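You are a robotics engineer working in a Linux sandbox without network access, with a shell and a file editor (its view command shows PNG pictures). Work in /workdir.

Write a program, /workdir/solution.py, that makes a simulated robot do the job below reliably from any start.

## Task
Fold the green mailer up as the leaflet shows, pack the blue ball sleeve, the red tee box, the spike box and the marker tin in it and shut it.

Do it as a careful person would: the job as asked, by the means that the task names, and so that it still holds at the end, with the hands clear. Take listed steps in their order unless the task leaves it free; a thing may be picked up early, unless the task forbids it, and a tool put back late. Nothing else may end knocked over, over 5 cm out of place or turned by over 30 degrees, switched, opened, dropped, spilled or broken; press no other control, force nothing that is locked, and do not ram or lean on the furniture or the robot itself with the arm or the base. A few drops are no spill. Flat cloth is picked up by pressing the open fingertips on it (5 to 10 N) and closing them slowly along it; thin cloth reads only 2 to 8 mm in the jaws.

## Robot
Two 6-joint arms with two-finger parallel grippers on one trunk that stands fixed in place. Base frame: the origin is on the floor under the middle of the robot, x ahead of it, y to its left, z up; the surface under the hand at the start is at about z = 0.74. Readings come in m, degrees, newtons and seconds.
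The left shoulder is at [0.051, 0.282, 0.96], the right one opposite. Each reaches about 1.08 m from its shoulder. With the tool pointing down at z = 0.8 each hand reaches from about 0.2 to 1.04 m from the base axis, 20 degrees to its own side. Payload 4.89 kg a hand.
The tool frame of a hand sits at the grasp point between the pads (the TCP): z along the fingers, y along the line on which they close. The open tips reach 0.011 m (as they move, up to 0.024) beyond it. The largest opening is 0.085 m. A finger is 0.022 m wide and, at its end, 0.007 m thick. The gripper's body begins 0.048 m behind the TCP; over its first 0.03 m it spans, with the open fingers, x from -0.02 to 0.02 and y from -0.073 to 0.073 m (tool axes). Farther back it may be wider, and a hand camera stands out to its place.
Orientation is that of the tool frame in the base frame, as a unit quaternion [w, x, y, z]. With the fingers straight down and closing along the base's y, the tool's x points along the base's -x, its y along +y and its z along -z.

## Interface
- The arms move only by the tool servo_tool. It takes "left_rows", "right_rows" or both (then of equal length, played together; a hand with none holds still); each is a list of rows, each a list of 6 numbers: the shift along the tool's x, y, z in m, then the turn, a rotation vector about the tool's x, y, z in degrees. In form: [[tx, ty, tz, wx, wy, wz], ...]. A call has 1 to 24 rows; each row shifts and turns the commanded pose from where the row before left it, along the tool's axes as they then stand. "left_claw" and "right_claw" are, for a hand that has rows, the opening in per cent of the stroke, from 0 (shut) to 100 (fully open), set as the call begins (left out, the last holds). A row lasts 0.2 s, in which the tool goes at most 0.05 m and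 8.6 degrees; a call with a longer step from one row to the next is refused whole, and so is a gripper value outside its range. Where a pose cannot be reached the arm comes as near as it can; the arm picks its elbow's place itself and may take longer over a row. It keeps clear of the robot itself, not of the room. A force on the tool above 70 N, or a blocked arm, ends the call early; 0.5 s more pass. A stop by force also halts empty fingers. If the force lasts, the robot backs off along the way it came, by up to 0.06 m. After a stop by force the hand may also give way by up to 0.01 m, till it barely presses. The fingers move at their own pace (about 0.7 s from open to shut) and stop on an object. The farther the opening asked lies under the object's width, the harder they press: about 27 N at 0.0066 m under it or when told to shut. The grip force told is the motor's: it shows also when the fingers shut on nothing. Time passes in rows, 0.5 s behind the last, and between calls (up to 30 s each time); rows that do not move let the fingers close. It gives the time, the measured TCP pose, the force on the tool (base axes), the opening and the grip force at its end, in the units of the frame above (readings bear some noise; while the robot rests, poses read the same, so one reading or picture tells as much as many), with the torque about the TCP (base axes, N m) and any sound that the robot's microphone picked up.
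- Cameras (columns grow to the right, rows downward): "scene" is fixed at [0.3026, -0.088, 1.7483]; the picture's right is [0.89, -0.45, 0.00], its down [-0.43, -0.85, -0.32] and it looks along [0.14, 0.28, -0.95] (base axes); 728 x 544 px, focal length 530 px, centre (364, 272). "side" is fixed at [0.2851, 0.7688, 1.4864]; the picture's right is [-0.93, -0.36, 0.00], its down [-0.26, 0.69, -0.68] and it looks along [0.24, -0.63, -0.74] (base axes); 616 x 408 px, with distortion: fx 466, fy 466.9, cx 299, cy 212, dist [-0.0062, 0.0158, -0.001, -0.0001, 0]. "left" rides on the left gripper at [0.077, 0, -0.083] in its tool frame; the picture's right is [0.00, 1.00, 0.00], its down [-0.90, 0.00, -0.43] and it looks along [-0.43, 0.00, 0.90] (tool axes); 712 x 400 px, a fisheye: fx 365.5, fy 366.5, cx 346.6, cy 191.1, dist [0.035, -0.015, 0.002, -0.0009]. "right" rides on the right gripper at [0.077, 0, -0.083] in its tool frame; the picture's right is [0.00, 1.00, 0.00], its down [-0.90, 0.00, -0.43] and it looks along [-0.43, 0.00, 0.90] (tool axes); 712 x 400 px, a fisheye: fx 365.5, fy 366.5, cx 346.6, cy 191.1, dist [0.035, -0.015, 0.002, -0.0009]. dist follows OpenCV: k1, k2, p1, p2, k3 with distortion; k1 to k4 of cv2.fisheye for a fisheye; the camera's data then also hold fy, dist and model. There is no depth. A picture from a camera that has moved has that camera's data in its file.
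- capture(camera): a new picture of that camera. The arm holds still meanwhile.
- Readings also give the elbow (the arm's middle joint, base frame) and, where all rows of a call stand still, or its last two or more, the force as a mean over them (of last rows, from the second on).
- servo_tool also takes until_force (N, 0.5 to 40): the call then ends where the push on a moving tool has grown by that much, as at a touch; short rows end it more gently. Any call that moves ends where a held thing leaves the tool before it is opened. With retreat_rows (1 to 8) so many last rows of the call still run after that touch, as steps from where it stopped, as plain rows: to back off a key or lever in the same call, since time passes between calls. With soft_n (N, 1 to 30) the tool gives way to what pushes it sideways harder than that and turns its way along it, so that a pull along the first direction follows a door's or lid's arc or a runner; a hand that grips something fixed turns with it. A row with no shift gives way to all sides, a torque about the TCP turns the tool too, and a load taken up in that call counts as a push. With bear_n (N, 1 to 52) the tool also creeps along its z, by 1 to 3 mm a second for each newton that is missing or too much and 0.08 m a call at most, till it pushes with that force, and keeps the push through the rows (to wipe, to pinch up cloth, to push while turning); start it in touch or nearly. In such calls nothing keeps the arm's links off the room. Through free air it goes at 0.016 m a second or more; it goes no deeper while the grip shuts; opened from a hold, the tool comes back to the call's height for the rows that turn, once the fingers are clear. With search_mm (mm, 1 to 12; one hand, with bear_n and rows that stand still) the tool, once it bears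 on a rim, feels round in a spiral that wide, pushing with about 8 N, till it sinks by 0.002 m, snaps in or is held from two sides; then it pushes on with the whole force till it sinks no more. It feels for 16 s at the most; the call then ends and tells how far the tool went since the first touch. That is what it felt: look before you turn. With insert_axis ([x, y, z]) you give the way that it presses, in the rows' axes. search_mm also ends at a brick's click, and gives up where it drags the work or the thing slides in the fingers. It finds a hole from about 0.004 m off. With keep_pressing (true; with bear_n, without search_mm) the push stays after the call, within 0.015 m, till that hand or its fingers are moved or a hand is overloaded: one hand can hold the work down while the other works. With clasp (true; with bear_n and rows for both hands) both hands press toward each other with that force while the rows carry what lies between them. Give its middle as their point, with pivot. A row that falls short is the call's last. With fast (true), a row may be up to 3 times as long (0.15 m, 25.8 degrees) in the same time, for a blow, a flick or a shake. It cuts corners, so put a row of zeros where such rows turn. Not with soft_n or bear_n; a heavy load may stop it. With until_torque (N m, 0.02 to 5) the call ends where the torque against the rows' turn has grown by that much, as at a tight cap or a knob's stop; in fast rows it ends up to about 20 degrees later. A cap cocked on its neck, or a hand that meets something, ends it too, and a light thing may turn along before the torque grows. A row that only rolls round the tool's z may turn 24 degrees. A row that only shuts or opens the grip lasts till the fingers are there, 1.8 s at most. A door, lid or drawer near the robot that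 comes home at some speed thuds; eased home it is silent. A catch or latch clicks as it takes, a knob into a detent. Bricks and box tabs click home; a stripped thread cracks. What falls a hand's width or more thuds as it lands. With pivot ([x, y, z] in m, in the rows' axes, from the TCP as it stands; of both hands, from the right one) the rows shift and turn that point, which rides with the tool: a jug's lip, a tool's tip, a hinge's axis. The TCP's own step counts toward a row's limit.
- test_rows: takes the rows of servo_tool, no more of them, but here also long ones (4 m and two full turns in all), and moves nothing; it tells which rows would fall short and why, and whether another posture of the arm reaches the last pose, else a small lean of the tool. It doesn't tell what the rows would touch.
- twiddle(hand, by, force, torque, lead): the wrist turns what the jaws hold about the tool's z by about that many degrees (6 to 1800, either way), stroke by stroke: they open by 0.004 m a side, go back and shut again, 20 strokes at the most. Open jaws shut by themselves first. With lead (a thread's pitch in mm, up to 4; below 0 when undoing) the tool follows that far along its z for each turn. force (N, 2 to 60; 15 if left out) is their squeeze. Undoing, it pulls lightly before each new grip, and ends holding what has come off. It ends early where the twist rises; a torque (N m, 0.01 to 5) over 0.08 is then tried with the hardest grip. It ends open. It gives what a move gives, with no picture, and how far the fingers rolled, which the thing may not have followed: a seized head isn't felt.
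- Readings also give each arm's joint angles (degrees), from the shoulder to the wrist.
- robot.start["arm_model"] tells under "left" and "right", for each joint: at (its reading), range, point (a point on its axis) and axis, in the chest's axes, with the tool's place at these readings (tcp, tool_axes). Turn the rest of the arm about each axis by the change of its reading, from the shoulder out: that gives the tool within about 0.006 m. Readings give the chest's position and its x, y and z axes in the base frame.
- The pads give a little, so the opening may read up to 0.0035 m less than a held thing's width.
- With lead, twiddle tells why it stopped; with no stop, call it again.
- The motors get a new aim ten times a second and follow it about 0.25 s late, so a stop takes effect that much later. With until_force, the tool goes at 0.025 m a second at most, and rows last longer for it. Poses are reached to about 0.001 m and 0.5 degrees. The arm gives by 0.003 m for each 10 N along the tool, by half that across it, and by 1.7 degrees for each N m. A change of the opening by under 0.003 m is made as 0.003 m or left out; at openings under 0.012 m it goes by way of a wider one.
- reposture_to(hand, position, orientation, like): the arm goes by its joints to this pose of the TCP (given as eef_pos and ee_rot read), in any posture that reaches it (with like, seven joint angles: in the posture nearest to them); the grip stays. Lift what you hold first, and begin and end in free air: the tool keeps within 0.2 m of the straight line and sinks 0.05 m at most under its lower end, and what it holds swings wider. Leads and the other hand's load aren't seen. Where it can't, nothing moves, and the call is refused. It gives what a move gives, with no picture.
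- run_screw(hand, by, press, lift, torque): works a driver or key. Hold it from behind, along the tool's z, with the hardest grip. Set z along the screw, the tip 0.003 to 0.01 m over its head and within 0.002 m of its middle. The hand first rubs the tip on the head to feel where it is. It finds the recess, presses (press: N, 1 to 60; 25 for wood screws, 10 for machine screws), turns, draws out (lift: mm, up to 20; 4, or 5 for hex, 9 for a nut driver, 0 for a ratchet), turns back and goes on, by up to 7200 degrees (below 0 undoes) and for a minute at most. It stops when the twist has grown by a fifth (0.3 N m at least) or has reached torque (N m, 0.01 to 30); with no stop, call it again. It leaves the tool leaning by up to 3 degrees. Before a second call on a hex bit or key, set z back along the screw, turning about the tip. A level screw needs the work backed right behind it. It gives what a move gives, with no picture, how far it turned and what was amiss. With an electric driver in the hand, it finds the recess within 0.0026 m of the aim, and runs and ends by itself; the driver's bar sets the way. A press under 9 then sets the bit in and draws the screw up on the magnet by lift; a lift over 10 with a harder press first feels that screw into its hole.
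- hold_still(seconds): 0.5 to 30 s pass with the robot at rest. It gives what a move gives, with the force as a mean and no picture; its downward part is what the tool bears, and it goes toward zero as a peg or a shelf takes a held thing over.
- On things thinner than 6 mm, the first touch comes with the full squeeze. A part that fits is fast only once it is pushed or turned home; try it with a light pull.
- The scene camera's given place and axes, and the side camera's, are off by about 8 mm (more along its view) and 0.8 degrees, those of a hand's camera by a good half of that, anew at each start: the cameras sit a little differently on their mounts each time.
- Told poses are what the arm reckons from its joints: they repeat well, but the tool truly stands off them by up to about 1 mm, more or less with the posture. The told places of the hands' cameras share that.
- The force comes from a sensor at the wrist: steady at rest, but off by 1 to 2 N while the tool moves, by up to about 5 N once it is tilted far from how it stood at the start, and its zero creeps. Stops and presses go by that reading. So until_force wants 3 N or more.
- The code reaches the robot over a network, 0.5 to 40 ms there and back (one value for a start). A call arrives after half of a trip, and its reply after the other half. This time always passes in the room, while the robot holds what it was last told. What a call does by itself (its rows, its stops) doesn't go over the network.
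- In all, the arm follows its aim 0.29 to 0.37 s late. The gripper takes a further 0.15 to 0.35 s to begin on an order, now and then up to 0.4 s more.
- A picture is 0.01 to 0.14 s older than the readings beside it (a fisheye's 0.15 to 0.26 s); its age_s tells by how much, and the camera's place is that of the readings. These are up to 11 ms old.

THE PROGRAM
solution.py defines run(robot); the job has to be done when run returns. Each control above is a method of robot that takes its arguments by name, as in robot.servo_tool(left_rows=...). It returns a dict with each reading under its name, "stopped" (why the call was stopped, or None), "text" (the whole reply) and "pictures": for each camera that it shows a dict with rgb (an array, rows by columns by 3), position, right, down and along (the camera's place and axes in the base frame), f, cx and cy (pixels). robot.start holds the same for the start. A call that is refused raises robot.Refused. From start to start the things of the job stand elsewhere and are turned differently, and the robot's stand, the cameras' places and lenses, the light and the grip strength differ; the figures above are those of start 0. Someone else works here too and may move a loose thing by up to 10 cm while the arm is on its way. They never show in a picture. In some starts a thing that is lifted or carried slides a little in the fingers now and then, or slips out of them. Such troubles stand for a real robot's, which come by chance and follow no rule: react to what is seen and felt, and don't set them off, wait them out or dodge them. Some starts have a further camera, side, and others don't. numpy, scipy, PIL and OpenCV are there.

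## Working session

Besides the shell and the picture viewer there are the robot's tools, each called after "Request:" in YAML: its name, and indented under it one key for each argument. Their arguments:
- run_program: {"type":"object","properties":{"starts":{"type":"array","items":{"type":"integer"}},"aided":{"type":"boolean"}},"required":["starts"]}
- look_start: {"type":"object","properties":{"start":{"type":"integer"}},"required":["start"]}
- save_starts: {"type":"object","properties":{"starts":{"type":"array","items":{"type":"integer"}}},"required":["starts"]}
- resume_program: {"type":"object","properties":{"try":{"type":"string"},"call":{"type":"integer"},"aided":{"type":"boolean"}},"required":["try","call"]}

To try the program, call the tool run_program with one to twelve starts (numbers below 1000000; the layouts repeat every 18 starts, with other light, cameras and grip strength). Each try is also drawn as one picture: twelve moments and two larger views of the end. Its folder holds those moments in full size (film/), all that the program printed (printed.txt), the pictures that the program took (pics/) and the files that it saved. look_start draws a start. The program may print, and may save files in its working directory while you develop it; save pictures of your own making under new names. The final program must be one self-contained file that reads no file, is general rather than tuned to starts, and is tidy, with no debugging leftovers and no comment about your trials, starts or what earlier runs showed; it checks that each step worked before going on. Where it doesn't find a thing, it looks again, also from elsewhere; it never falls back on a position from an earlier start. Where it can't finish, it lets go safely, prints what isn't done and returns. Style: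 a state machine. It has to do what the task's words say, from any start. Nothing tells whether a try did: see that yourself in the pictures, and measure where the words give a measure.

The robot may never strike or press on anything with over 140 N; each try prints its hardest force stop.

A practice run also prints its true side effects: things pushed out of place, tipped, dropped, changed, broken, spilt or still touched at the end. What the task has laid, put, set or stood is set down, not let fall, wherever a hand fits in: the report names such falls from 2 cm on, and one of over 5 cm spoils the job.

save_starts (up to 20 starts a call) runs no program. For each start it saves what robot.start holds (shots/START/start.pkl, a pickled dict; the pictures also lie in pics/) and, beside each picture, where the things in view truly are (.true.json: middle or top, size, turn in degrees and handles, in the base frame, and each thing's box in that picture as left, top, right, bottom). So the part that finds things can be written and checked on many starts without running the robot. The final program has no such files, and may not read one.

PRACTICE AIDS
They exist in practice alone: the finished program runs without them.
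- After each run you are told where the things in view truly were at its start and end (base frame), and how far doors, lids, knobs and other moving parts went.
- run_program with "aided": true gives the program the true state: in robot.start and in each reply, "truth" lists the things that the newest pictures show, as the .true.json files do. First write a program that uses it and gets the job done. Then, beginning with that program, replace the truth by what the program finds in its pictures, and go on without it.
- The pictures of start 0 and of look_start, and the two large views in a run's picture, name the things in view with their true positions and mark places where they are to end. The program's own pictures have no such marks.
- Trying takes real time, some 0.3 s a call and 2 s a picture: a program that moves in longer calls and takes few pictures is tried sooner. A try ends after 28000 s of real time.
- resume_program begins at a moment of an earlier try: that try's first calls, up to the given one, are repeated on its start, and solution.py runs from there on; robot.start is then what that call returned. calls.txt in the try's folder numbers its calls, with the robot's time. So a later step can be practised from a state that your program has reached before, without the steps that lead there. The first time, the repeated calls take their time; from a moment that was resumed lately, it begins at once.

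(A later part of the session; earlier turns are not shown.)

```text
truly, parts that move: green mailer lid turns from 90 (shut) to 0 (open) degrees: -0 at the start, -47.3 to 91.4 on the way, 91.3 at the end; green mailer back wall turns from 90 (shut) to 0 (open) degrees: -0 at the start, -0 to 147.9 on the way, 91.1 at the end; green mailer left lid wing turns from 90 (shut) to 0 (open) degrees: 0 at the start, 0 to 156.8 on the way, 93.2 at the end; green mailer tuck flap turns from 90 (shut) to 0 (open) degrees: -0 at the start, -38.3 to 120.6 on the way, 88.3 at the end; green mailer left back ear turns from 90 (shut) to 0 (open) degrees: 0 at the start, -12.3 to 150.7 on the way, 89.5 at the end; green mailer right lid wing turns from 90 (shut) to 0 (open) degrees: 0 at the start, 0 to 157 on the way, 93.2 at the end; green mailer right back ear turns from 90 (shut) to 0 (open) degrees: 0 at the start, -27.8 to 154.6 on the way, 89.5 at the end; green mailer left outer wall turns from 90 (shut) to 0 (open) degrees: -0 at the start, -0.4 to 90.4 on the way, 89.6 at the end
The mailer is folded, packed and shut.

start 204: the program ran to its end; ended at 787 s after 483 calls; force stops 0; side effects: none; picture: runs/075_start204/film.png
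truly, at the start (base frame, m): green mailer middle [0.471, 0.28, 0.741], turned -88.0 degrees; blue ball sleeve middle [0.587, -0.055, 0.772], turned -59.0 degrees; green mailer inside top [0.475, 0.281, 0.743], turned -88.0 degrees; red tee box middle [0.52, -0.095, 0.76], turned -59.0 degrees; spike box middle [0.431, -0.096, 0.762], turned -59.0 degrees; marker tin middle [0.478, -0.174, 0.759], turned -59.0 degrees; green mailer left back ear middle [0.555, 0.406, 0.741], turned to 0.0 degrees (shut 90.0, open 0.0); green mailer left lid wing middle [0.645, 0.402, 0.741], turned to 0.0 degrees (shut 90.0, open 0.0); green mailer left outer wall middle [0.466, 0.415, 0.741], turned to -0.0 degrees (shut 90.0, open 0.0); green mailer left wall top middle [0.464, 0.452, 0.741], turned to 0.0 degrees (shut 90.0, open 0.0); green mailer back wall middle [0.561, 0.284, 0.741], turned to -0.0 degrees (shut 90.0, open 0.0); green mailer lid middle [0.649, 0.288, 0.741], turned to -0.0 degrees (shut 90.0, open 0.0); green mailer left inner wall middle [0.463, 0.488, 0.741], turned to 0.0 degrees (shut 90.0, open 0.0); prize goods board middle [0.52, -0.095, 0.744], turned -59.0 degrees; green mailer tuck flap middle [0.734, 0.291, 0.741], turned to -0.0 degrees (shut 90.0, open 0.0); green mailer left front ear middle [0.377, 0.399, 0.741], turned to -0.0 degrees (shut 90.0, open 0.0)
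truly, at the end (base frame, m): green mailer middle [0.502, 0.34, 0.741], turned -86.0 degrees; blue ball sleeve middle [0.533, 0.341, 0.766], turned -86.0 degrees; green mailer inside top [0.506, 0.34, 0.743], turned -86.0 degrees; red tee box middle [0.479, 0.372, 0.78], turned -86.0 degrees; spike box middle [0.478, 0.383, 0.756], turned -85.0 degrees; marker tin middle [0.482, 0.313, 0.753], turned -59.0 degrees; green mailer right wall top middle [0.51, 0.242, 0.809], turned to 88.1 degrees (shut 90.0, open 0.0); green mailer left wall top middle [0.495, 0.437, 0.809], turned to 90.3 degrees (shut 90.0, open 0.0); green mailer right outer wall middle [0.51, 0.239, 0.775], turned to 89.6 degrees (shut 90.0, open 0.0); green mailer left outer wall middle [0.494, 0.44, 0.775], turned to 89.6 degrees (shut 90.0, open 0.0); green mailer right front ear middle [0.478, 0.24, 0.774], turned to 89.5 degrees (shut 90.0, open 0.0); green mailer right lid wing middle [0.51, 0.252, 0.781], turned to 92.6 degrees (shut 90.0, open 0.0); green mailer right inner wall middle [0.509, 0.246, 0.776], turned to 91.3 degrees (shut 90.0, open 0.0); green mailer left lid wing middle [0.497, 0.428, 0.781], turned to 92.3 degrees (shut 90.0, open 0.0); green mailer left front ear middle [0.463, 0.435, 0.774], turned to 89.5 degrees (shut 90.0, open 0.0); green mailer left inner wall middle [0.495, 0.433, 0.776], turned to 89.1 degrees (shut 90.0, open 0.0)
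truly, parts that move: green mailer left back ear turns from 90 (shut) to 0 (open) degrees: 0 at the start, -12.8 to 150.4 on the way, 89.5 at the end; green mailer left lid wing turns from 90 (shut) to 0 (open) degrees: 0 at the start, 0 to 155.6 on the way, 92.3 at the end; green mailer left outer wall turns from 90 (shut) to 0 (open) degrees: -0 at the start, -0.5 to 90 on the way, 89.6 at the end; green mailer left wall top turns from 90 (shut) to 0 (open) degrees: 0 at the start, -0.5 to 98 on the way, 90.3 at the end; green mailer back wall turns from 90 (shut) to 0 (open) degrees: -0 at the start, -0 to 148.3 on the way, 91.1 at the end; green mailer lid turns from 90 (shut) to 0 (open) degrees: -0 at the start, -47.1 to 91.3 on the way, 91.3 at the end; green mailer left inner wall turns from 90 (shut) to 0 (open) degrees: 0 at the start, 0 to 108.9 on the way, 89.1 at the end; green mailer tuck flap turns from 90 (shut) to 0 (open) degrees: -0 at the start, -38.7 to 120.2 on the way, 88.3 at the end
The mailer is folded, packed and shut.

start 205: the program ran to its end; ended at 388 s after 280 calls; force stops 6, the hardest at 88 N; side effects: none; picture: runs/075_start205/film.png
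truly, at the start (base frame, m): green mailer middle [0.51, 0.203, 0.741], turned -98.0 degrees; blue ball sleeve middle [0.462, -0.123, 0.772], turned 2.0 degrees; green mailer inside top [0.514, 0.202, 0.743], turned -98.0 degrees; red tee box middle [0.466, -0.201, 0.76], turned 2.0 degrees; spike box middle [0.424, -0.28, 0.762], turned 2.0 degrees; marker tin middle [0.515, -0.276, 0.759], turned 2.0 degrees; prize goods board middle [0.466, -0.201, 0.744], turned 2.0 degrees; green mailer back wall middle [0.599, 0.189, 0.741], turned to -0.0 degrees (shut 90.0, open 0.0); green mailer left back ear middle [0.616, 0.311, 0.741], turned to 0.0 degrees (shut 90.0, open 0.0); green mailer left outer wall middle [0.53, 0.336, 0.741], turned to -0.0 degrees (shut 90.0, open 0.0); green mailer lid middle [0.686, 0.176, 0.741], turned to -0.0 degrees (shut 90.0, open 0.0); green mailer left lid wing middle [0.703, 0.29, 0.741], turned to 0.0 degrees (shut 90.0, open 0.0); green mailer left wall top middle [0.535, 0.372, 0.741], turned to 0.0 degrees (shut 90.0, open 0.0); green mailer left inner wall middle [0.54, 0.408, 0.741], turned to 0.0 degrees (shut 90.0, open 0.0); green mailer front wall middle [0.421, 0.216, 0.741], turned to 0.0 degrees (shut 90.0, open 0.0); green mailer right back ear middle [0.58, 0.068, 0.741], turned to 0.0 degrees (shut 90.0, open 0.0)
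truly, at the end (base frame, m): green mailer middle [0.526, 0.235, 0.741], turned -104.0 degrees; blue ball sleeve middle [0.462, -0.123, 0.772], turned 2.0 degrees; green mailer inside top [0.53, 0.234, 0.743], turned -104.0 degrees; red tee box middle [0.466, -0.201, 0.76], turned 2.0 degrees; spike box middle [0.424, -0.28, 0.762], turned 2.0 degrees; marker tin middle [0.515, -0.276, 0.759], turned 2.0 degrees; green mailer right lid wing middle [0.591, 0.102, 0.857], turned to 0.2 degrees (shut 90.0, open 0.0); green mailer left lid wing middle [0.646, 0.324, 0.857], turned to 0.1 degrees (shut 90.0, open 0.0); green mailer right front ear middle [0.436, 0.132, 0.773], turned to -13.1 degrees (shut 90.0, open 0.0); green mailer left front ear middle [0.494, 0.369, 0.773], turned to -13.1 degrees (shut 90.0, open 0.0); green mailer left inner wall middle [0.575, 0.437, 0.742], turned to 0.0 degrees (shut 90.0, open 0.0); green mailer right inner wall middle [0.477, 0.034, 0.741], turned to 0.1 degrees (shut 90.0, open 0.0); green mailer left wall top middle [0.567, 0.402, 0.742], turned to 1.0 degrees (shut 90.0, open 0.0); green mailer right wall top middle [0.485, 0.069, 0.742], turned to -0.1 degrees (shut 90.0, open 0.0); green mailer left back ear middle [0.589, 0.321, 0.779], turned to 88.8 degrees (shut 90.0, open 0.0); green mailer right back ear middle [0.565, 0.1, 0.771], turned to -12.2 degrees (shut 90.0, open 0.0)
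truly, parts that move: green mailer back wall turns from 90 (shut) to 0 (open) degrees: -0 at the start, -0 to 148 on the way, 75 at the end; green mailer left back ear turns from 90 (shut) to 0 (open) degrees: 0 at the start, -12.3 to 150.7 on the way, 88.8 at the end; green mailer left outer wall turns from 90 (shut) to 0 (open) degrees: -0 at the start, -0 to 1.8 on the way, 0 at the end; green mailer lid turns from 90 (shut) to 0 (open) degrees: -0 at the start, -23.7 to 8.8 on the way, -7.8 at the end; green mailer left lid wing turns from 90 (shut) to 0 (open) degrees: 0 at the start, 0 to 0.1 on the way, 0.1 at the end; green mailer left wall top turns from 90 (shut) to 0 (open) degrees: 0 at the start, 0 to 1.1 on the way, 1 at the end; green mailer left inner wall turns from 90 (shut) to 0 (open) degrees: 0 at the start, 0 to 0 on the way, 0 at the end; green mailer front wall turns from 90 (shut) to 0 (open) degrees: 0 at the start, 0 to 148.9 on the way, 88 at the end
fold the left front ear: stopped in row 11 (left hand): the force on the tool passed its limit at 86 N (the readings are from after the stop); the commanded pose is now the measured one
fold the left front ear: stopped in row 10 (left hand): the force on the tool passed its limit at 82 N (the readings are from after the stop); the commanded pose is now the measured one
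fold the left front ear: stopped in row 10 (left hand): the force on the tool passed its limit at 82 N (the readings are from after the stop); the commanded pose is now the measured one
fold the left front ear: stopped in row 9 (left hand): the force on the tool passed its limit at 85 N (the readings are from after the stop); the commanded pose is now the measured one
fold the left front ear: stopped in row 9 (left hand): the force on the tool passed its limit at 86 N (the readings are from after the stop); the commanded pose is now the measured one
fold the left front ear: stopped in row 9 (left hand): the force on the tool passed its limit at 88 N (the readings are from after the stop); the commanded pose is now the measured one
Not done: fold the left front ear; fold the right back ear; fold the right front ear; square the walls; lift the right wall; crease the right wall; latch the right wall; lift the left wall; crease the left wall; latch the left wall; open the lid; ball sleeve; push the sleeve back; spike box; push the spike box aside; marker tin; tee box; fold the right wing; fold the left wing; shut the lid; seat the lid

start 206: the program ran to its end; ended at 772 s after 486 calls; force stops 0; side effects: none; picture: runs/075_start206/film.png
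truly, at the start (base frame, m): green mailer middle [0.457, 0.269, 0.741], turned -91.0 degrees; blue ball sleeve middle [0.569, -0.134, 0.772], turned -97.0 degrees; green mailer inside top [0.461, 0.269, 0.743], turned -91.0 degrees; red tee box middle [0.491, -0.124, 0.76], turned -97.0 degrees; spike box middle [0.421, -0.07, 0.762], turned -97.0 degrees; marker tin middle [0.409, -0.16, 0.759], turned -97.0 degrees; prize goods board middle [0.491, -0.124, 0.744], turned -97.0 degrees; green mailer left back ear middle [0.547, 0.39, 0.741], turned to 0.0 degrees (shut 90.0, open 0.0); green mailer left outer wall middle [0.459, 0.404, 0.741], turned to -0.0 degrees (shut 90.0, open 0.0); green mailer back wall middle [0.547, 0.268, 0.741], turned to -0.0 degrees (shut 90.0, open 0.0); green mailer left wall top middle [0.46, 0.44, 0.741], turned to 0.0 degrees (shut 90.0, open 0.0); green mailer left lid wing middle [0.637, 0.38, 0.741], turned to 0.0 degrees (shut 90.0, open 0.0); green mailer left inner wall middle [0.46, 0.477, 0.741], turned to 0.0 degrees (shut 90.0, open 0.0); green mailer lid middle [0.635, 0.266, 0.741], turned to -0.0 degrees (shut 90.0, open 0.0); green mailer left front ear middle [0.37, 0.393, 0.741], turned to -0.0 degrees (shut 90.0, open 0.0); green mailer front wall middle [0.367, 0.271, 0.741], turned to 0.0 degrees (shut 90.0, open 0.0)
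truly, at the end (base frame, m): green mailer middle [0.51, 0.28, 0.741], turned -97.0 degrees; blue ball sleeve middle [0.54, 0.276, 0.766], turned -97.0 degrees; green mailer inside top [0.514, 0.28, 0.743], turned -97.0 degrees; red tee box middle [0.493, 0.317, 0.78], turned -96.0 degrees; spike box middle [0.497, 0.326, 0.756], turned -96.0 degrees; marker tin middle [0.486, 0.256, 0.753], turned -96.0 degrees; green mailer right wall top middle [0.498, 0.183, 0.809], turned to 86.3 degrees (shut 90.0, open 0.0); green mailer left wall top middle [0.521, 0.377, 0.809], turned to 88.8 degrees (shut 90.0, open 0.0); green mailer right outer wall middle [0.498, 0.18, 0.775], turned to 89.6 degrees (shut 90.0, open 0.0); green mailer left outer wall middle [0.521, 0.38, 0.775], turned to 89.6 degrees (shut 90.0, open 0.0); green mailer right front ear middle [0.467, 0.187, 0.774], turned to 89.5 degrees (shut 90.0, open 0.0); green mailer left lid wing middle [0.521, 0.368, 0.781], turned to 91.3 degrees (shut 90.0, open 0.0); green mailer right lid wing middle [0.501, 0.192, 0.781], turned to 92.4 degrees (shut 90.0, open 0.0); green mailer left front ear middle [0.489, 0.381, 0.774], turned to 89.5 degrees (shut 90.0, open 0.0); green mailer right inner wall middle [0.499, 0.187, 0.776], turned to 93.1 degrees (shut 90.0, open 0.0); green mailer left inner wall middle [0.521, 0.373, 0.776], turned to 90.6 degrees (shut 90.0, open 0.0)
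truly, parts that move: green mailer left back ear turns from 90 (shut) to 0 (open) degrees: 0 at the start, -14.6 to 153.5 on the way, 89.5 at the end; green mailer left outer wall turns from 90 (shut) to 0 (open) degrees: -0 at the start, -0 to 89.8 on the way, 89.6 at the end; green mailer back wall turns from 90 (shut) to 0 (open) degrees: -0 at the start, -0 to 149.3 on the way, 90.9 at the end; green mailer left wall top turns from 90 (shut) to 0 (open) degrees: 0 at the start, -0.5 to 90.5 on the way, 88.8 at the end; green mailer left lid wing turns from 90 (shut) to 0 (open) degrees: 0 at the start, 0 to 154.9 on the way, 91.3 at the end; green mailer left inner wall turns from 90 (shut) to 0 (open) degrees: 0 at the start, 0 to 105.9 on the way, 90.6 at the end; green mailer lid turns from 90 (shut) to 0 (open) degrees: -0 at the start, -47.9 to 91.5 on the way, 91.5 at the end; green mailer left front ear turns from 90 (shut) to 0 (open) degrees: -0 at the start, -31.2 to 159.1 on the way, 89.5 at the end
The mailer is folded, packed and shut.

start 209: the program ran to its end; ended at 785 s after 484 calls; force stops 0; side effects: none; picture: runs/075_start209/film.png
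truly, at the start (base frame, m): green mailer middle [0.376, 0.224, 0.741], turned -86.0 degrees; blue ball sleeve middle [0.504, -0.124, 0.772], turned -83.0 degrees; green mailer inside top [0.38, 0.224, 0.743], turned -86.0 degrees; red tee box middle [0.427, -0.133, 0.76], turned -83.0 degrees; spike box middle [0.345, -0.098, 0.762], turned -83.0 degrees; marker tin middle [0.356, -0.188, 0.759], turned -83.0 degrees; green mailer tuck flap middle [0.638, 0.24, 0.741], turned to -0.0 degrees (shut 90.0, open 0.0); green mailer lid middle [0.554, 0.235, 0.741], turned to -0.0 degrees (shut 90.0, open 0.0); green mailer left lid wing middle [0.547, 0.349, 0.741], turned to 0.0 degrees (shut 90.0, open 0.0); green mailer right lid wing middle [0.561, 0.121, 0.741], turned to 0.0 degrees (shut 90.0, open 0.0); green mailer back wall middle [0.466, 0.229, 0.741], turned to -0.0 degrees (shut 90.0, open 0.0); green mailer left back ear middle [0.456, 0.352, 0.741], turned to 0.0 degrees (shut 90.0, open 0.0); mailer leaflet middle [0.874, 0.071, 0.873], turned -93.0 degrees; green mailer right back ear middle [0.472, 0.107, 0.741], turned to 0.0 degrees (shut 90.0, open 0.0); prize goods board middle [0.427, -0.133, 0.744], turned -83.0 degrees; green mailer left outer wall middle [0.367, 0.358, 0.741], turned to -0.0 degrees (shut 90.0, open 0.0)
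truly, at the end (base frame, m): green mailer middle [0.497, 0.273, 0.741], turned -99.0 degrees; blue ball sleeve middle [0.528, 0.27, 0.766], turned -99.0 degrees; green mailer inside top [0.501, 0.272, 0.743], turned -99.0 degrees; red tee box middle [0.483, 0.311, 0.78], turned -99.0 degrees; spike box middle [0.482, 0.32, 0.756], turned -97.0 degrees; marker tin middle [0.473, 0.25, 0.753], turned -84.0 degrees; green mailer left wall top middle [0.512, 0.369, 0.808], turned to 92.5 degrees (shut 90.0, open 0.0); green mailer right wall top middle [0.483, 0.176, 0.809], turned to 87.6 degrees (shut 90.0, open 0.0); green mailer left outer wall middle [0.513, 0.373, 0.775], turned to 89.6 degrees (shut 90.0, open 0.0); green mailer right outer wall middle [0.482, 0.173, 0.775], turned to 89.6 degrees (shut 90.0, open 0.0); green mailer left lid wing middle [0.512, 0.36, 0.781], turned to 92.0 degrees (shut 90.0, open 0.0); green mailer left front ear middle [0.481, 0.374, 0.774], turned to 89.5 degrees (shut 90.0, open 0.0); green mailer right front ear middle [0.451, 0.181, 0.774], turned to 89.5 degrees (shut 90.0, open 0.0); green mailer right lid wing middle [0.485, 0.185, 0.781], turned to 92.6 degrees (shut 90.0, open 0.0); green mailer left inner wall middle [0.512, 0.366, 0.775], turned to 86.9 degrees (shut 90.0, open 0.0); green mailer right inner wall middle [0.483, 0.18, 0.776], turned to 91.8 degrees (shut 90.0, open 0.0)
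truly, parts that move: green mailer tuck flap turns from 90 (shut) to 0 (open) degrees: -0 at the start, -37.8 to 117.4 on the way, 88.3 at the end; green mailer lid turns from 90 (shut) to 0 (open) degrees: -0 at the start, -47.1 to 91.3 on the way, 91.3 at the end; green mailer left lid wing turns from 90 (shut) to 0 (open) degrees: 0 at the start, 0 to 156.1 on the way, 92 at the end; green mailer right lid wing turns from 90 (shut) to 0 (open) degrees: 0 at the start, -1.2 to 156 on the way, 92.6 at the end; green mailer back wall turns from 90 (shut) to 0 (open) degrees: -0 at the start, -0 to 149.2 on the way, 91.1 at the end; green mailer left back ear turns from 90 (shut) to 0 (open) degrees: 0 at the start, -14.4 to 152.3 on the way, 89.5 at the end; green mailer right back ear turns from 90 (shut) to 0 (open) degrees: 0 at the start, -31.7 to 154.5 on the way, 89.5 at the end; green mailer left outer wall turns from 90 (shut) to 0 (open) degrees: -0 at the start, -0.6 to 90 on the way, 89.6 at the end
The mailer is folded, packed and shut.

start 210: the program ran to its end; ended at 768 s after 487 calls; force stops 0; side effects: none; picture: runs/075_start210/film.png
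truly, at the start (base frame, m): green mailer middle [0.408, 0.099, 0.741], turned -85.0 degrees; blue ball sleeve middle [0.39, -0.316, 0.772], turned 127.0 degrees; green mailer inside top [0.412, 0.099, 0.743], turned -85.0 degrees; red tee box middle [0.452, -0.269, 0.76], turned 127.0 degrees; spike box middle [0.541, -0.258, 0.762], turned 127.0 degrees; marker tin middle [0.485, -0.186, 0.759], turned 127.0 degrees; green mailer lid middle [0.586, 0.114, 0.741], turned to -0.0 degrees (shut 90.0, open 0.0); green mailer back wall middle [0.498, 0.107, 0.741], turned to -0.0 degrees (shut 90.0, open 0.0); green mailer left lid wing middle [0.576, 0.228, 0.741], turned to 0.0 degrees (shut 90.0, open 0.0); green mailer tuck flap middle [0.671, 0.122, 0.741], turned to -0.0 degrees (shut 90.0, open 0.0); green mailer right lid wing middle [0.596, 0.0, 0.741], turned to 0.0 degrees (shut 90.0, open 0.0); green mailer left back ear middle [0.486, 0.229, 0.741], turned to 0.0 degrees (shut 90.0, open 0.0); green mailer right back ear middle [0.507, -0.016, 0.741], turned to 0.0 degrees (shut 90.0, open 0.0); green mailer left outer wall middle [0.397, 0.233, 0.741], turned to -0.0 degrees (shut 90.0, open 0.0); green mailer right outer wall middle [0.42, -0.035, 0.741], turned to -0.0 degrees (shut 90.0, open 0.0); mailer leaflet middle [0.833, 0.102, 0.873], turned -76.0 degrees
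truly, at the end (base frame, m): green mailer middle [0.398, 0.113, 0.741], turned -105.0 degrees; blue ball sleeve middle [0.427, 0.103, 0.766], turned -105.0 degrees; green mailer inside top [0.402, 0.112, 0.743], turned -105.0 degrees; red tee box middle [0.383, 0.151, 0.78], turned -103.0 degrees; spike box middle [0.389, 0.161, 0.756], turned 76.0 degrees; marker tin middle [0.372, 0.093, 0.753], turned 128.0 degrees; green mailer right wall top middle [0.373, 0.018, 0.808], turned to 91.0 degrees (shut 90.0, open 0.0); green mailer left wall top middle [0.423, 0.207, 0.808], turned to 92.4 degrees (shut 90.0, open 0.0); green mailer right outer wall middle [0.372, 0.015, 0.775], turned to 89.6 degrees (shut 90.0, open 0.0); green mailer left outer wall middle [0.424, 0.21, 0.775], turned to 89.6 degrees (shut 90.0, open 0.0); green mailer right lid wing middle [0.376, 0.026, 0.781], turned to 90.8 degrees (shut 90.0, open 0.0); green mailer right front ear middle [0.342, 0.027, 0.774], turned to 89.5 degrees (shut 90.0, open 0.0); green mailer left lid wing middle [0.422, 0.198, 0.781], turned to 92.4 degrees (shut 90.0, open 0.0); green mailer left front ear middle [0.393, 0.215, 0.774], turned to 89.5 degrees (shut 90.0, open 0.0); green mailer right inner wall middle [0.374, 0.022, 0.775], turned to 88.4 degrees (shut 90.0, open 0.0); green mailer left inner wall middle [0.422, 0.203, 0.775], turned to 87.0 degrees (shut 90.0, open 0.0)
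truly, parts that move: green mailer lid turns from 90 (shut) to 0 (open) degrees: -0 at the start, -47.3 to 91.4 on the way, 91.4 at the end; green mailer back wall turns from 90 (shut) to 0 (open) degrees: -0 at the start, -0 to 148.8 on the way, 91.1 at the end; green mailer left lid wing turns from 90 (shut) to 0 (open) degrees: 0 at the start, 0 to 156 on the way, 92.4 at the end; green mailer tuck flap turns from 90 (shut) to 0 (open) degrees: -0 at the start, -38.1 to 120 on the way, 88.3 at the end; green mailer right lid wing turns from 90 (shut) to 0 (open) degrees: 0 at the start, -0.8 to 153.5 on the way, 90.8 at the end; green mailer left back ear turns from 90 (shut) to 0 (open) degrees: 0 at the start, -13.7 to 152.2 on the way, 89.5 at the end; green mailer right back ear turns from 90 (shut) to 0 (open) degrees: 0 at the start, -30.2 to 154.6 on the way, 89.5 at the end; green mailer left outer wall turns from 90 (shut) to 0 (open) degrees: -0 at the start, -0.4 to 90.4 on the way, 89.6 at the end
The mailer is folded, packed and shut.

start 211: the program ran to its end; ended at 698 s after 475 calls; force stops 0; side effects: none; picture: runs/075_start211/film.png
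truly, at the start (base frame, m): green mailer middle [0.419, 0.223, 0.741], turned -110.0 degrees; blue ball sleeve middle [0.458, -0.159, 0.772], turned -93.0 degrees; green mailer inside top [0.423, 0.222, 0.743], turned -110.0 degrees; red tee box middle [0.38, -0.155, 0.76], turned -93.0 degrees; spike box middle [0.306, -0.106, 0.762], turned -93.0 degrees; marker tin middle [0.3, -0.197, 0.759], turned -93.0 degrees; green mailer left lid wing middle [0.625, 0.271, 0.741], turned to 0.0 degrees (shut 90.0, open 0.0); green mailer left back ear middle [0.544, 0.309, 0.741], turned to 0.0 degrees (shut 90.0, open 0.0); mailer leaflet middle [0.846, 0.133, 0.873], turned -87.0 degrees; green mailer lid middle [0.587, 0.163, 0.741], turned to -0.0 degrees (shut 90.0, open 0.0); green mailer tuck flap middle [0.667, 0.135, 0.741], turned to -0.0 degrees (shut 90.0, open 0.0); prize goods board middle [0.38, -0.155, 0.744], turned -93.0 degrees; green mailer back wall middle [0.504, 0.193, 0.741], turned to -0.0 degrees (shut 90.0, open 0.0); green mailer left wall top middle [0.476, 0.385, 0.741], turned to 0.0 degrees (shut 90.0, open 0.0); green mailer left outer wall middle [0.464, 0.35, 0.741], turned to -0.0 degrees (shut 90.0, open 0.0); green mailer left inner wall middle [0.488, 0.419, 0.741], turned to 0.0 degrees (shut 90.0, open 0.0)
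truly, at the end (base frame, m): green mailer middle [0.461, 0.243, 0.741], turned -103.0 degrees; blue ball sleeve middle [0.492, 0.235, 0.766], turned -103.0 degrees; green mailer inside top [0.465, 0.242, 0.743], turned -103.0 degrees; red tee box middle [0.38, -0.155, 0.76], turned -93.0 degrees; spike box middle [0.31, -0.136, 0.762], turned -93.0 degrees; marker tin middle [0.301, -0.195, 0.759], turned -93.0 degrees; green mailer right lid wing middle [0.515, 0.113, 0.858], turned to 0.4 degrees (shut 90.0, open 0.0); green mailer left lid wing middle [0.568, 0.335, 0.858], turned to 0.0 degrees (shut 90.0, open 0.0); green mailer right wall top middle [0.439, 0.148, 0.809], turned to 88.3 degrees (shut 90.0, open 0.0); green mailer left wall top middle [0.484, 0.338, 0.809], turned to 90.3 degrees (shut 90.0, open 0.0); green mailer right outer wall middle [0.438, 0.145, 0.775], turned to 89.6 degrees (shut 90.0, open 0.0); green mailer left outer wall middle [0.485, 0.341, 0.775], turned to 89.6 degrees (shut 90.0, open 0.0); green mailer right front ear middle [0.408, 0.156, 0.774], turned to 89.5 degrees (shut 90.0, open 0.0); green mailer left front ear middle [0.453, 0.345, 0.774], turned to 89.5 degrees (shut 90.0, open 0.0); green mailer right inner wall middle [0.44, 0.152, 0.776], turned to 91.1 degrees (shut 90.0, open 0.0); green mailer left inner wall middle [0.483, 0.334, 0.776], turned to 89.1 degrees (shut 90.0, open 0.0)
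truly, parts that move: green mailer left lid wing turns from 90 (shut) to 0 (open) degrees: 0 at the start, 0 to 0.1 on the way, 0 at the end; green mailer left back ear turns from 90 (shut) to 0 (open) degrees: 0 at the start, -14.8 to 151.9 on the way, 89.5 at the end; green mailer lid turns from 90 (shut) to 0 (open) degrees: -0 at the start, -47.9 to 11.2 on the way, -25.2 at the end; green mailer tuck flap turns from 90 (shut) to 0 (open) degrees: -0 at the start, -38.4 to 94.2 on the way, 52.9 at the end; green mailer back wall turns from 90 (shut) to 0 (open) degrees: -0 at the start, -0 to 149.4 on the way, 88.8 at the end; green mailer left wall top turns from 90 (shut) to 0 (open) degrees: 0 at the start, -0.5 to 92.1 on the way, 90.3 at the end; green mailer left outer wall turns from 90 (shut) to 0 (open) degrees: -0 at the start, -0.1 to 89.8 on the way, 89.6 at the end; green mailer left inner wall turns from 90 (shut) to 0 (open) degrees: 0 at the start, 0 to 104.5 on the way, 89.1 at the end
spike box: the fingers land on the spike box
spike box: the fingers land on the spike box
spike box: the fingers land on the spike box
spike box: the fingers land on the spike box
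spike box: the fingers land on the spike box
spike box: the fingers land on the spike box
Not done: spike box; push the spike box aside; marker tin; tee box; fold the right wing; fold the left wing; shut the lid; seat the lid

start 213: the program ran to its end; ended at 752 s after 466 calls; force stops 0; side effects: none; picture: runs/075_start213/film.png
truly, at the start (base frame, m): green mailer middle [0.433, 0.178, 0.741], turned -137.0 degrees; blue ball sleeve middle [0.485, -0.169, 0.772], turned -98.0 degrees; green mailer inside top [0.435, 0.175, 0.743], turned -137.0 degrees; red tee box middle [0.408, -0.158, 0.76], turned -98.0 degrees; spike box middle [0.338, -0.102, 0.762], turned -98.0 degrees; marker tin middle [0.325, -0.192, 0.759], turned -98.0 degrees; green mailer left back ear middle [0.583, 0.197, 0.741], turned to 0.0 degrees (shut 90.0, open 0.0); green mailer left wall top middle [0.558, 0.295, 0.741], turned to 0.0 degrees (shut 90.0, open 0.0); green mailer left outer wall middle [0.531, 0.27, 0.741], turned to -0.0 degrees (shut 90.0, open 0.0); green mailer left inner wall middle [0.584, 0.32, 0.741], turned to 0.0 degrees (shut 90.0, open 0.0); green mailer left lid wing middle [0.638, 0.126, 0.741], turned to 0.0 degrees (shut 90.0, open 0.0); green mailer left front ear middle [0.461, 0.326, 0.741], turned to -0.0 degrees (shut 90.0, open 0.0); green mailer back wall middle [0.494, 0.112, 0.741], turned to -0.0 degrees (shut 90.0, open 0.0); mailer leaflet middle [0.863, 0.232, 0.873], turned -95.0 degrees; green mailer lid middle [0.555, 0.048, 0.741], turned to -0.0 degrees (shut 90.0, open 0.0); green mailer front wall middle [0.371, 0.243, 0.741], turned to 0.0 degrees (shut 90.0, open 0.0)
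truly, at the end (base frame, m): green mailer middle [0.475, 0.232, 0.741], turned -106.0 degrees; blue ball sleeve middle [0.505, 0.223, 0.766], turned -106.0 degrees; green mailer inside top [0.479, 0.231, 0.743], turned -106.0 degrees; red tee box middle [0.466, 0.271, 0.78], turned -106.0 degrees; spike box middle [0.468, 0.279, 0.756], turned -105.0 degrees; marker tin middle [0.449, 0.21, 0.753], turned -98.0 degrees; green mailer left wall top middle [0.503, 0.326, 0.808], turned to 93.1 degrees (shut 90.0, open 0.0); green mailer right wall top middle [0.447, 0.138, 0.809], turned to 88.7 degrees (shut 90.0, open 0.0); green mailer left outer wall middle [0.504, 0.329, 0.775], turned to 89.6 degrees (shut 90.0, open 0.0); green mailer right outer wall middle [0.446, 0.135, 0.775], turned to 89.6 degrees (shut 90.0, open 0.0); green mailer left lid wing middle [0.501, 0.316, 0.781], turned to 93.6 degrees (shut 90.0, open 0.0); green mailer left front ear middle [0.472, 0.335, 0.774], turned to 89.5 degrees (shut 90.0, open 0.0); green mailer left inner wall middle [0.502, 0.322, 0.775], turned to 86.3 degrees (shut 90.0, open 0.0); green mailer right front ear middle [0.417, 0.147, 0.774], turned to 89.5 degrees (shut 90.0, open 0.0); green mailer right lid wing middle [0.451, 0.147, 0.781], turned to 92.8 degrees (shut 90.0, open 0.0); green mailer right inner wall middle [0.448, 0.142, 0.776], turned to 90.7 degrees (shut 90.0, open 0.0)
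truly, parts that move: green mailer left back ear turns from 90 (shut) to 0 (open) degrees: 0 at the start, -14.7 to 155 on the way, 89.5 at the end; green mailer left wall top turns from 90 (shut) to 0 (open) degrees: 0 at the start, -0.5 to 94.9 on the way, 93.1 at the end; green mailer left outer wall turns from 90 (shut) to 0 (open) degrees: -0 at the start, -0.5 to 90 on the way, 89.6 at the end; green mailer left inner wall turns from 90 (shut) to 0 (open) degrees: 0 at the start, 0 to 109.5 on the way, 86.3 at the end; green mailer left lid wing turns from 90 (shut) to 0 (open) degrees: 0 at the start, 0 to 158.2 on the way, 93.6 at the end; green mailer left front ear turns from 90 (shut) to 0 (open) degrees: -0 at the start, -38.9 to 163.4 on the way, 89.5 at the end; green mailer back wall turns from 90 (shut) to 0 (open) degrees: -0 at the start, -0 to 149.2 on the way, 91.1 at the end; green mailer lid turns from 90 (shut) to 0 (open) degrees: -0 at the start, -47.7 to 91.4 on the way, 91.4 at the end
The mailer is folded, packed and shut.

start 214: the program ran to its end; ended at 913 s after 576 calls; force stops 1, the hardest at 70 N; side effects: none; picture: runs/075_start214/film.png
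truly, at the start (base frame, m): green mailer middle [0.356, 0.176, 0.741], turned -124.0 degrees; blue ball sleeve middle [0.525, -0.218, 0.772], turned -90.0 degrees; green mailer inside top [0.36, 0.174, 0.743], turned -124.0 degrees; red tee box middle [0.447, -0.218, 0.76], turned -90.0 degrees; spike box middle [0.37, -0.174, 0.762], turned -90.0 degrees; marker tin middle [0.371, -0.265, 0.759], turned -90.0 degrees; green mailer left lid wing middle [0.568, 0.171, 0.741], turned to 0.0 degrees (shut 90.0, open 0.0); mailer leaflet middle [0.822, 0.179, 0.873], turned -97.0 degrees; green mailer left back ear middle [0.498, 0.228, 0.741], turned to 0.0 degrees (shut 90.0, open 0.0); green mailer lid middle [0.504, 0.076, 0.741], turned to -0.0 degrees (shut 90.0, open 0.0); green mailer tuck flap middle [0.574, 0.029, 0.741], turned to -0.0 degrees (shut 90.0, open 0.0); green mailer back wall middle [0.431, 0.126, 0.741], turned to -0.0 degrees (shut 90.0, open 0.0); green mailer left outer wall middle [0.432, 0.288, 0.741], turned to -0.0 degrees (shut 90.0, open 0.0); prize goods board middle [0.447, -0.218, 0.744], turned -90.0 degrees; green mailer left wall top middle [0.452, 0.318, 0.741], turned to 0.0 degrees (shut 90.0, open 0.0); green mailer left inner wall middle [0.473, 0.348, 0.741], turned to 0.0 degrees (shut 90.0, open 0.0)
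truly, at the end (base frame, m): green mailer middle [0.417, 0.181, 0.741], turned -94.0 degrees; blue ball sleeve middle [0.447, 0.179, 0.766], turned -94.0 degrees; green mailer inside top [0.42, 0.18, 0.743], turned -94.0 degrees; red tee box middle [0.407, 0.215, 0.78], turned -94.0 degrees; spike box middle [0.4, 0.226, 0.756], turned -93.0 degrees; marker tin middle [0.393, 0.156, 0.753], turned -90.0 degrees; green mailer left wall top middle [0.423, 0.278, 0.808], turned to 92.5 degrees (shut 90.0, open 0.0); green mailer right wall top middle [0.41, 0.083, 0.809], turned to 83.5 degrees (shut 90.0, open 0.0); green mailer left outer wall middle [0.423, 0.281, 0.775], turned to 89.6 degrees (shut 90.0, open 0.0); green mailer right outer wall middle [0.41, 0.08, 0.775], turned to 89.6 degrees (shut 90.0, open 0.0); green mailer left lid wing middle [0.424, 0.269, 0.781], turned to 93.1 degrees (shut 90.0, open 0.0); green mailer left front ear middle [0.391, 0.28, 0.774], turned to 89.5 degrees (shut 90.0, open 0.0); green mailer right front ear middle [0.378, 0.085, 0.774], turned to 89.5 degrees (shut 90.0, open 0.0); green mailer left inner wall middle [0.423, 0.274, 0.775], turned to 86.8 degrees (shut 90.0, open 0.0); green mailer right lid wing middle [0.412, 0.092, 0.781], turned to 91.9 degrees (shut 90.0, open 0.0); green mailer right inner wall middle [0.41, 0.087, 0.776], turned to 95.9 degrees (shut 90.0, open 0.0)
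truly, parts that move: green mailer left lid wing turns from 90 (shut) to 0 (open) degrees: 0 at the start, 0 to 157 on the way, 93.1 at the end; green mailer left back ear turns from 90 (shut) to 0 (open) degrees: 0 at the start, -28.3 to 154 on the way, 89.5 at the end; green mailer lid turns from 90 (shut) to 0 (open) degrees: -0 at the start, -47.3 to 91.4 on the way, 91.4 at the end; green mailer tuck flap turns from 90 (shut) to 0 (open) degrees: -0 at the start, -38.3 to 130.1 on the way, 88.2 at the end; green mailer back wall turns from 90 (shut) to 0 (open) degrees: -0 at the start, -0 to 148.4 on the way, 91 at the end; green mailer left outer wall turns from 90 (shut) to 0 (open) degrees: -0 at the start, -0.6 to 90 on the way, 89.6 at the end; green mailer left wall top turns from 90 (shut) to 0 (open) degrees: 0 at the start, -0.6 to 98.2 on the way, 92.5 at the end; green mailer left inner wall turns from 90 (shut) to 0 (open) degrees: 0 at the start, 0 to 110.5 on the way, 86.8 at the end
latch the right wall: stopped in row 4 (left hand): the force on the tool passed its limit at 70 N (the readings are from after the stop); the commanded pose is now the measured one
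marker tin: the fingers land on the marker tin
The mailer is folded, packed and shut.

start 215: the program ran to its end; ended at 384 s after 262 calls; force stops 6, the hardest at 86 N; side effects: none; picture: runs/075_start215/film.png
truly, at the start (base frame, m): green mailer middle [0.514, 0.324, 0.741], turned -105.0 degrees; blue ball sleeve middle [0.526, -0.095, 0.772], turned -111.0 degrees; green mailer inside top [0.518, 0.323, 0.743], turned -105.0 degrees; red tee box middle [0.453, -0.067, 0.76], turned -111.0 degrees; spike box middle [0.398, 0.003, 0.762], turned -111.0 degrees; marker tin middle [0.365, -0.082, 0.759], turned -111.0 degrees; prize goods board middle [0.453, -0.067, 0.744], turned -111.0 degrees; green mailer front wall middle [0.427, 0.347, 0.741], turned to 0.0 degrees (shut 90.0, open 0.0); green mailer left front ear middle [0.46, 0.465, 0.741], turned to -0.0 degrees (shut 90.0, open 0.0); green mailer left outer wall middle [0.548, 0.454, 0.741], turned to -0.0 degrees (shut 90.0, open 0.0); green mailer left wall top middle [0.558, 0.49, 0.741], turned to 0.0 degrees (shut 90.0, open 0.0); green mailer back wall middle [0.601, 0.301, 0.741], turned to -0.0 degrees (shut 90.0, open 0.0); green mailer right lid wing middle [0.658, 0.168, 0.741], turned to 0.0 degrees (shut 90.0, open 0.0); green mailer right front ear middle [0.397, 0.228, 0.741], turned to -0.0 degrees (shut 90.0, open 0.0); green mailer left back ear middle [0.631, 0.42, 0.741], turned to 0.0 degrees (shut 90.0, open 0.0); green mailer right inner wall middle [0.461, 0.123, 0.741], turned to 0.0 degrees (shut 90.0, open 0.0)
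truly, at the end (base frame, m): green mailer middle [0.529, 0.312, 0.741], turned -96.0 degrees; blue ball sleeve middle [0.526, -0.095, 0.772], turned -111.0 degrees; green mailer inside top [0.533, 0.311, 0.743], turned -96.0 degrees; red tee box middle [0.453, -0.067, 0.76], turned -111.0 degrees; spike box middle [0.398, 0.003, 0.762], turned -111.0 degrees; marker tin middle [0.365, -0.082, 0.759], turned -111.0 degrees; green mailer right lid wing middle [0.613, 0.188, 0.856], turned to 0.2 degrees (shut 90.0, open 0.0); green mailer left lid wing middle [0.637, 0.415, 0.856], turned to 0.1 degrees (shut 90.0, open 0.0); green mailer right front ear middle [0.452, 0.197, 0.773], turned to -12.4 degrees (shut 90.0, open 0.0); green mailer left front ear middle [0.478, 0.44, 0.773], turned to -12.7 degrees (shut 90.0, open 0.0); green mailer left inner wall middle [0.551, 0.518, 0.742], turned to -0.0 degrees (shut 90.0, open 0.0); green mailer right inner wall middle [0.507, 0.105, 0.742], turned to 0.1 degrees (shut 90.0, open 0.0); green mailer right wall top middle [0.51, 0.141, 0.742], turned to -0.1 degrees (shut 90.0, open 0.0); green mailer left wall top middle [0.547, 0.482, 0.742], turned to 1.1 degrees (shut 90.0, open 0.0); green mailer left back ear middle [0.58, 0.404, 0.779], turned to 89.5 degrees (shut 90.0, open 0.0); green mailer right back ear middle [0.585, 0.183, 0.771], turned to -10.7 degrees (shut 90.0, open 0.0)
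truly, parts that move: green mailer front wall turns from 90 (shut) to 0 (open) degrees: 0 at the start, 0 to 148.4 on the way, 85.9 at the end; green mailer left front ear turns from 90 (shut) to 0 (open) degrees: -0 at the start, -27.8 to -0 on the way, -12.7 at the end; green mailer left outer wall turns from 90 (shut) to 0 (open) degrees: -0 at the start, -0 to 1.5 on the way, 0 at the end; green mailer left wall top turns from 90 (shut) to 0 (open) degrees: 0 at the start, 0 to 1.2 on the way, 1.1 at the end; green mailer back wall turns from 90 (shut) to 0 (open) degrees: -0 at the start, -0 to 147 on the way, 73.8 at the end; green mailer right lid wing turns from 90 (shut) to 0 (open) degrees: 0 at the start, 0 to 0.2 on the way, 0.2 at the end; green mailer right front ear turns from 90 (shut) to 0 (open) degrees: -0 at the start, -27.8 to -0 on the way, -12.4 at the end; green mailer left back ear turns from 90 (shut) to 0 (open) degrees: 0 at the start, -10.9 to 152.4 on the way, 89.5 at the end
fold the left front ear: stopped in row 12 (left hand): the force on the tool passed its limit at 78 N (the readings are from after the stop); the commanded pose is now the measured one
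fold the left front ear: stopped in row 11 (left hand): the force on the tool passed its limit at 83 N (the readings are from after the stop); the commanded pose is now the measured one
fold the left front ear: stopped in row 10 (left hand): the force on the tool passed its limit at 83 N (the readings are from after the stop); the commanded pose is now the measured one
fold the left front ear: stopped in row 10 (left hand): the force on the tool passed its limit at 86 N (the readings are from after the stop); the commanded pose is now the measured one
fold the left front ear: stopped in row 10 (left hand): the force on the tool passed its limit at 79 N (the readings are from after the stop); the commanded pose is now the measured one
fold the left front ear: stopped in row 10 (left hand): the force on the tool passed its limit at 82 N (the readings are from after the stop); the commanded pose is now the measured one
Not done: fold the left front ear; fold the right back ear; fold the right front ear; square the walls; lift the right wall; crease the right wall; latch the right wall; lift the left wall; crease the left wall; latch the left wall; open the lid; ball sleeve; push the sleeve back; spike box; push the spike box aside; marker tin; tee box; fold the right wing; fold the left wing; shut the lid; seat the lid
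```

View /workdir/runs/075_start205/film.png

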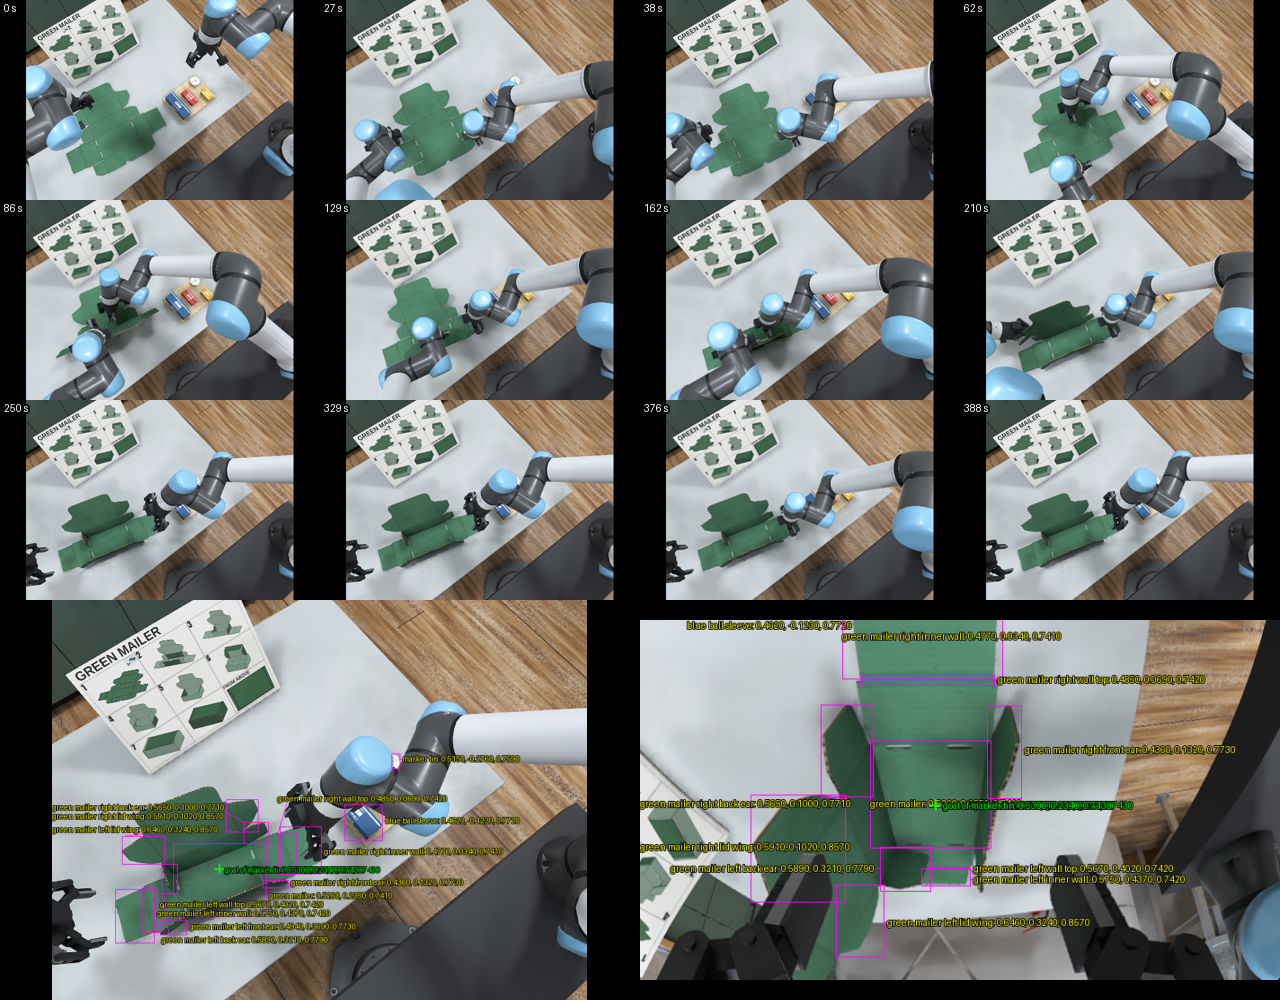

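```bash
cd /workdir; sed -n 100,175p runs/075_start205/calls.txt | tr '\n' ';'; echo; ls runs/075_start205/pics | grep scene.png | tr '\n' ' '; grep -A8 "===== fold the left front ear" runs/069_start143/log.txt | cut -c1-200
```

```text
100 134.8 s servo_tool;101 135.9 s hold_still;102 135.9 s capture;103 136.0 s capture;104 136.0 s capture;105 140.3 s servo_tool;106 142.9 s servo_tool;107 145.3 s servo_tool;108 147.6 s servo_tool;109 148.4 s servo_tool;110 151.2 s servo_tool;111 152.8 s servo_tool;112 162.4 s hold_still;113 164.0 s servo_tool;114 167.2 s servo_tool;115 168.4 s servo_tool;116 169.9 s servo_tool;117 170.9 s servo_tool;118 173.1 s servo_tool;119 175.3 s servo_tool;120 177.1 s servo_tool;121 178.5 s servo_tool;122 179.6 s hold_still;123 179.6 s capture;124 179.7 s capture;125 179.7 s capture;126 184.3 s servo_tool;127 185.5 s servo_tool;128 186.5 s hold_still;129 186.6 s capture;130 186.7 s capture;131 186.7 s capture;132 190.1 s servo_tool;133 192.3 s servo_tool;134 193.7 s servo_tool;135 195.7 s servo_tool;136 197.3 s servo_tool;137 198.8 s servo_tool;138 199.8 s hold_still;139 199.8 s capture;140 199.9 s capture;141 200.0 s capture;142 204.1 s servo_tool;143 205.4 s servo_tool;144 206.8 s servo_tool;145 207.8 s servo_tool;146 210.4 s servo_tool;147 215.7 s servo_tool;148 224.2 s hold_still;149 226.0 s servo_tool;150 227.0 s servo_tool;151 229.7 s servo_tool;152 230.7 s hold_still;153 230.7 s capture;154 230.8 s capture;155 230.9 s capture;156 234.3 s servo_tool;157 236.9 s servo_tool;158 237.9 s servo_tool;159 239.5 s servo_tool;160 240.5 s servo_tool;161 242.8 s servo_tool;162 243.7 s servo_tool;163 244.9 s servo_tool;164 245.7 s servo_tool;165 246.9 s servo_tool;166 247.7 s servo_tool;167 248.6 s servo_tool;168 249.6 s hold_still;169 249.6 s capture;170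 249.7 s capture;171 249.8 s capture;172 254.2 s servo_tool;173 255.4 s servo_tool;174 256.8 s servo_tool;175 257.8 s servo_tool;
000_scene.png 003_scene.png 008_scene.png 013_scene.png 019_scene.png 035_scene.png 041_scene.png 057_scene.png 069_scene.png 107_scene.png 120_scene.png 144_scene.png 150_scene.png 161_scene.png 177_scene.png 194_scene.png 215_scene.png 236_scene.png 257_scene.png 278_scene.png 300_scene.png 308_scene.png ===== fold the left front ear #145 t216
#146 t219 turn_flap L(114.4 -97.8 29.1) F(0.1 -0.7 0.6) w0.0 | -0 1 2 y0 t0 (r22)
#147 t223 turn_flap L(66.9 -28.9 29.9) F(1.3 -1.2 1.5) w0.0 fr=78 Lfrea=157 | 1 6 2 y-1 t0 (r21)
#149 t233 turn_flap L(154.6 -17.3 30.2) F(0.1 -0.2 1.3) w0.0 Lfrea=93 | 1 6 2 y-1 t0 (r21)
#150 t234 leave L(154.3 -17.4 119.3) F(0.5 -0.6 0.9) w0.0 | 1 6 2 y-1 t0 (r19)
#151 t237 leave L(206.7 -15.0 180.3) F(0.1 -0.9 0.9) w85.3 | 1 6 2 y-1 t0 (r19)
   LOOK v13 err (-0.1 -1.3 -0.2) seen 0.90 Lbaea=96/90 Lfrea=103/93
===== fold the right back ear #155 t238
#156 t239 leave R(195.3 -0.5 90.0) F(0.6 -0.1 0.0) w84.8 | 0 1 1 y0 t0
```

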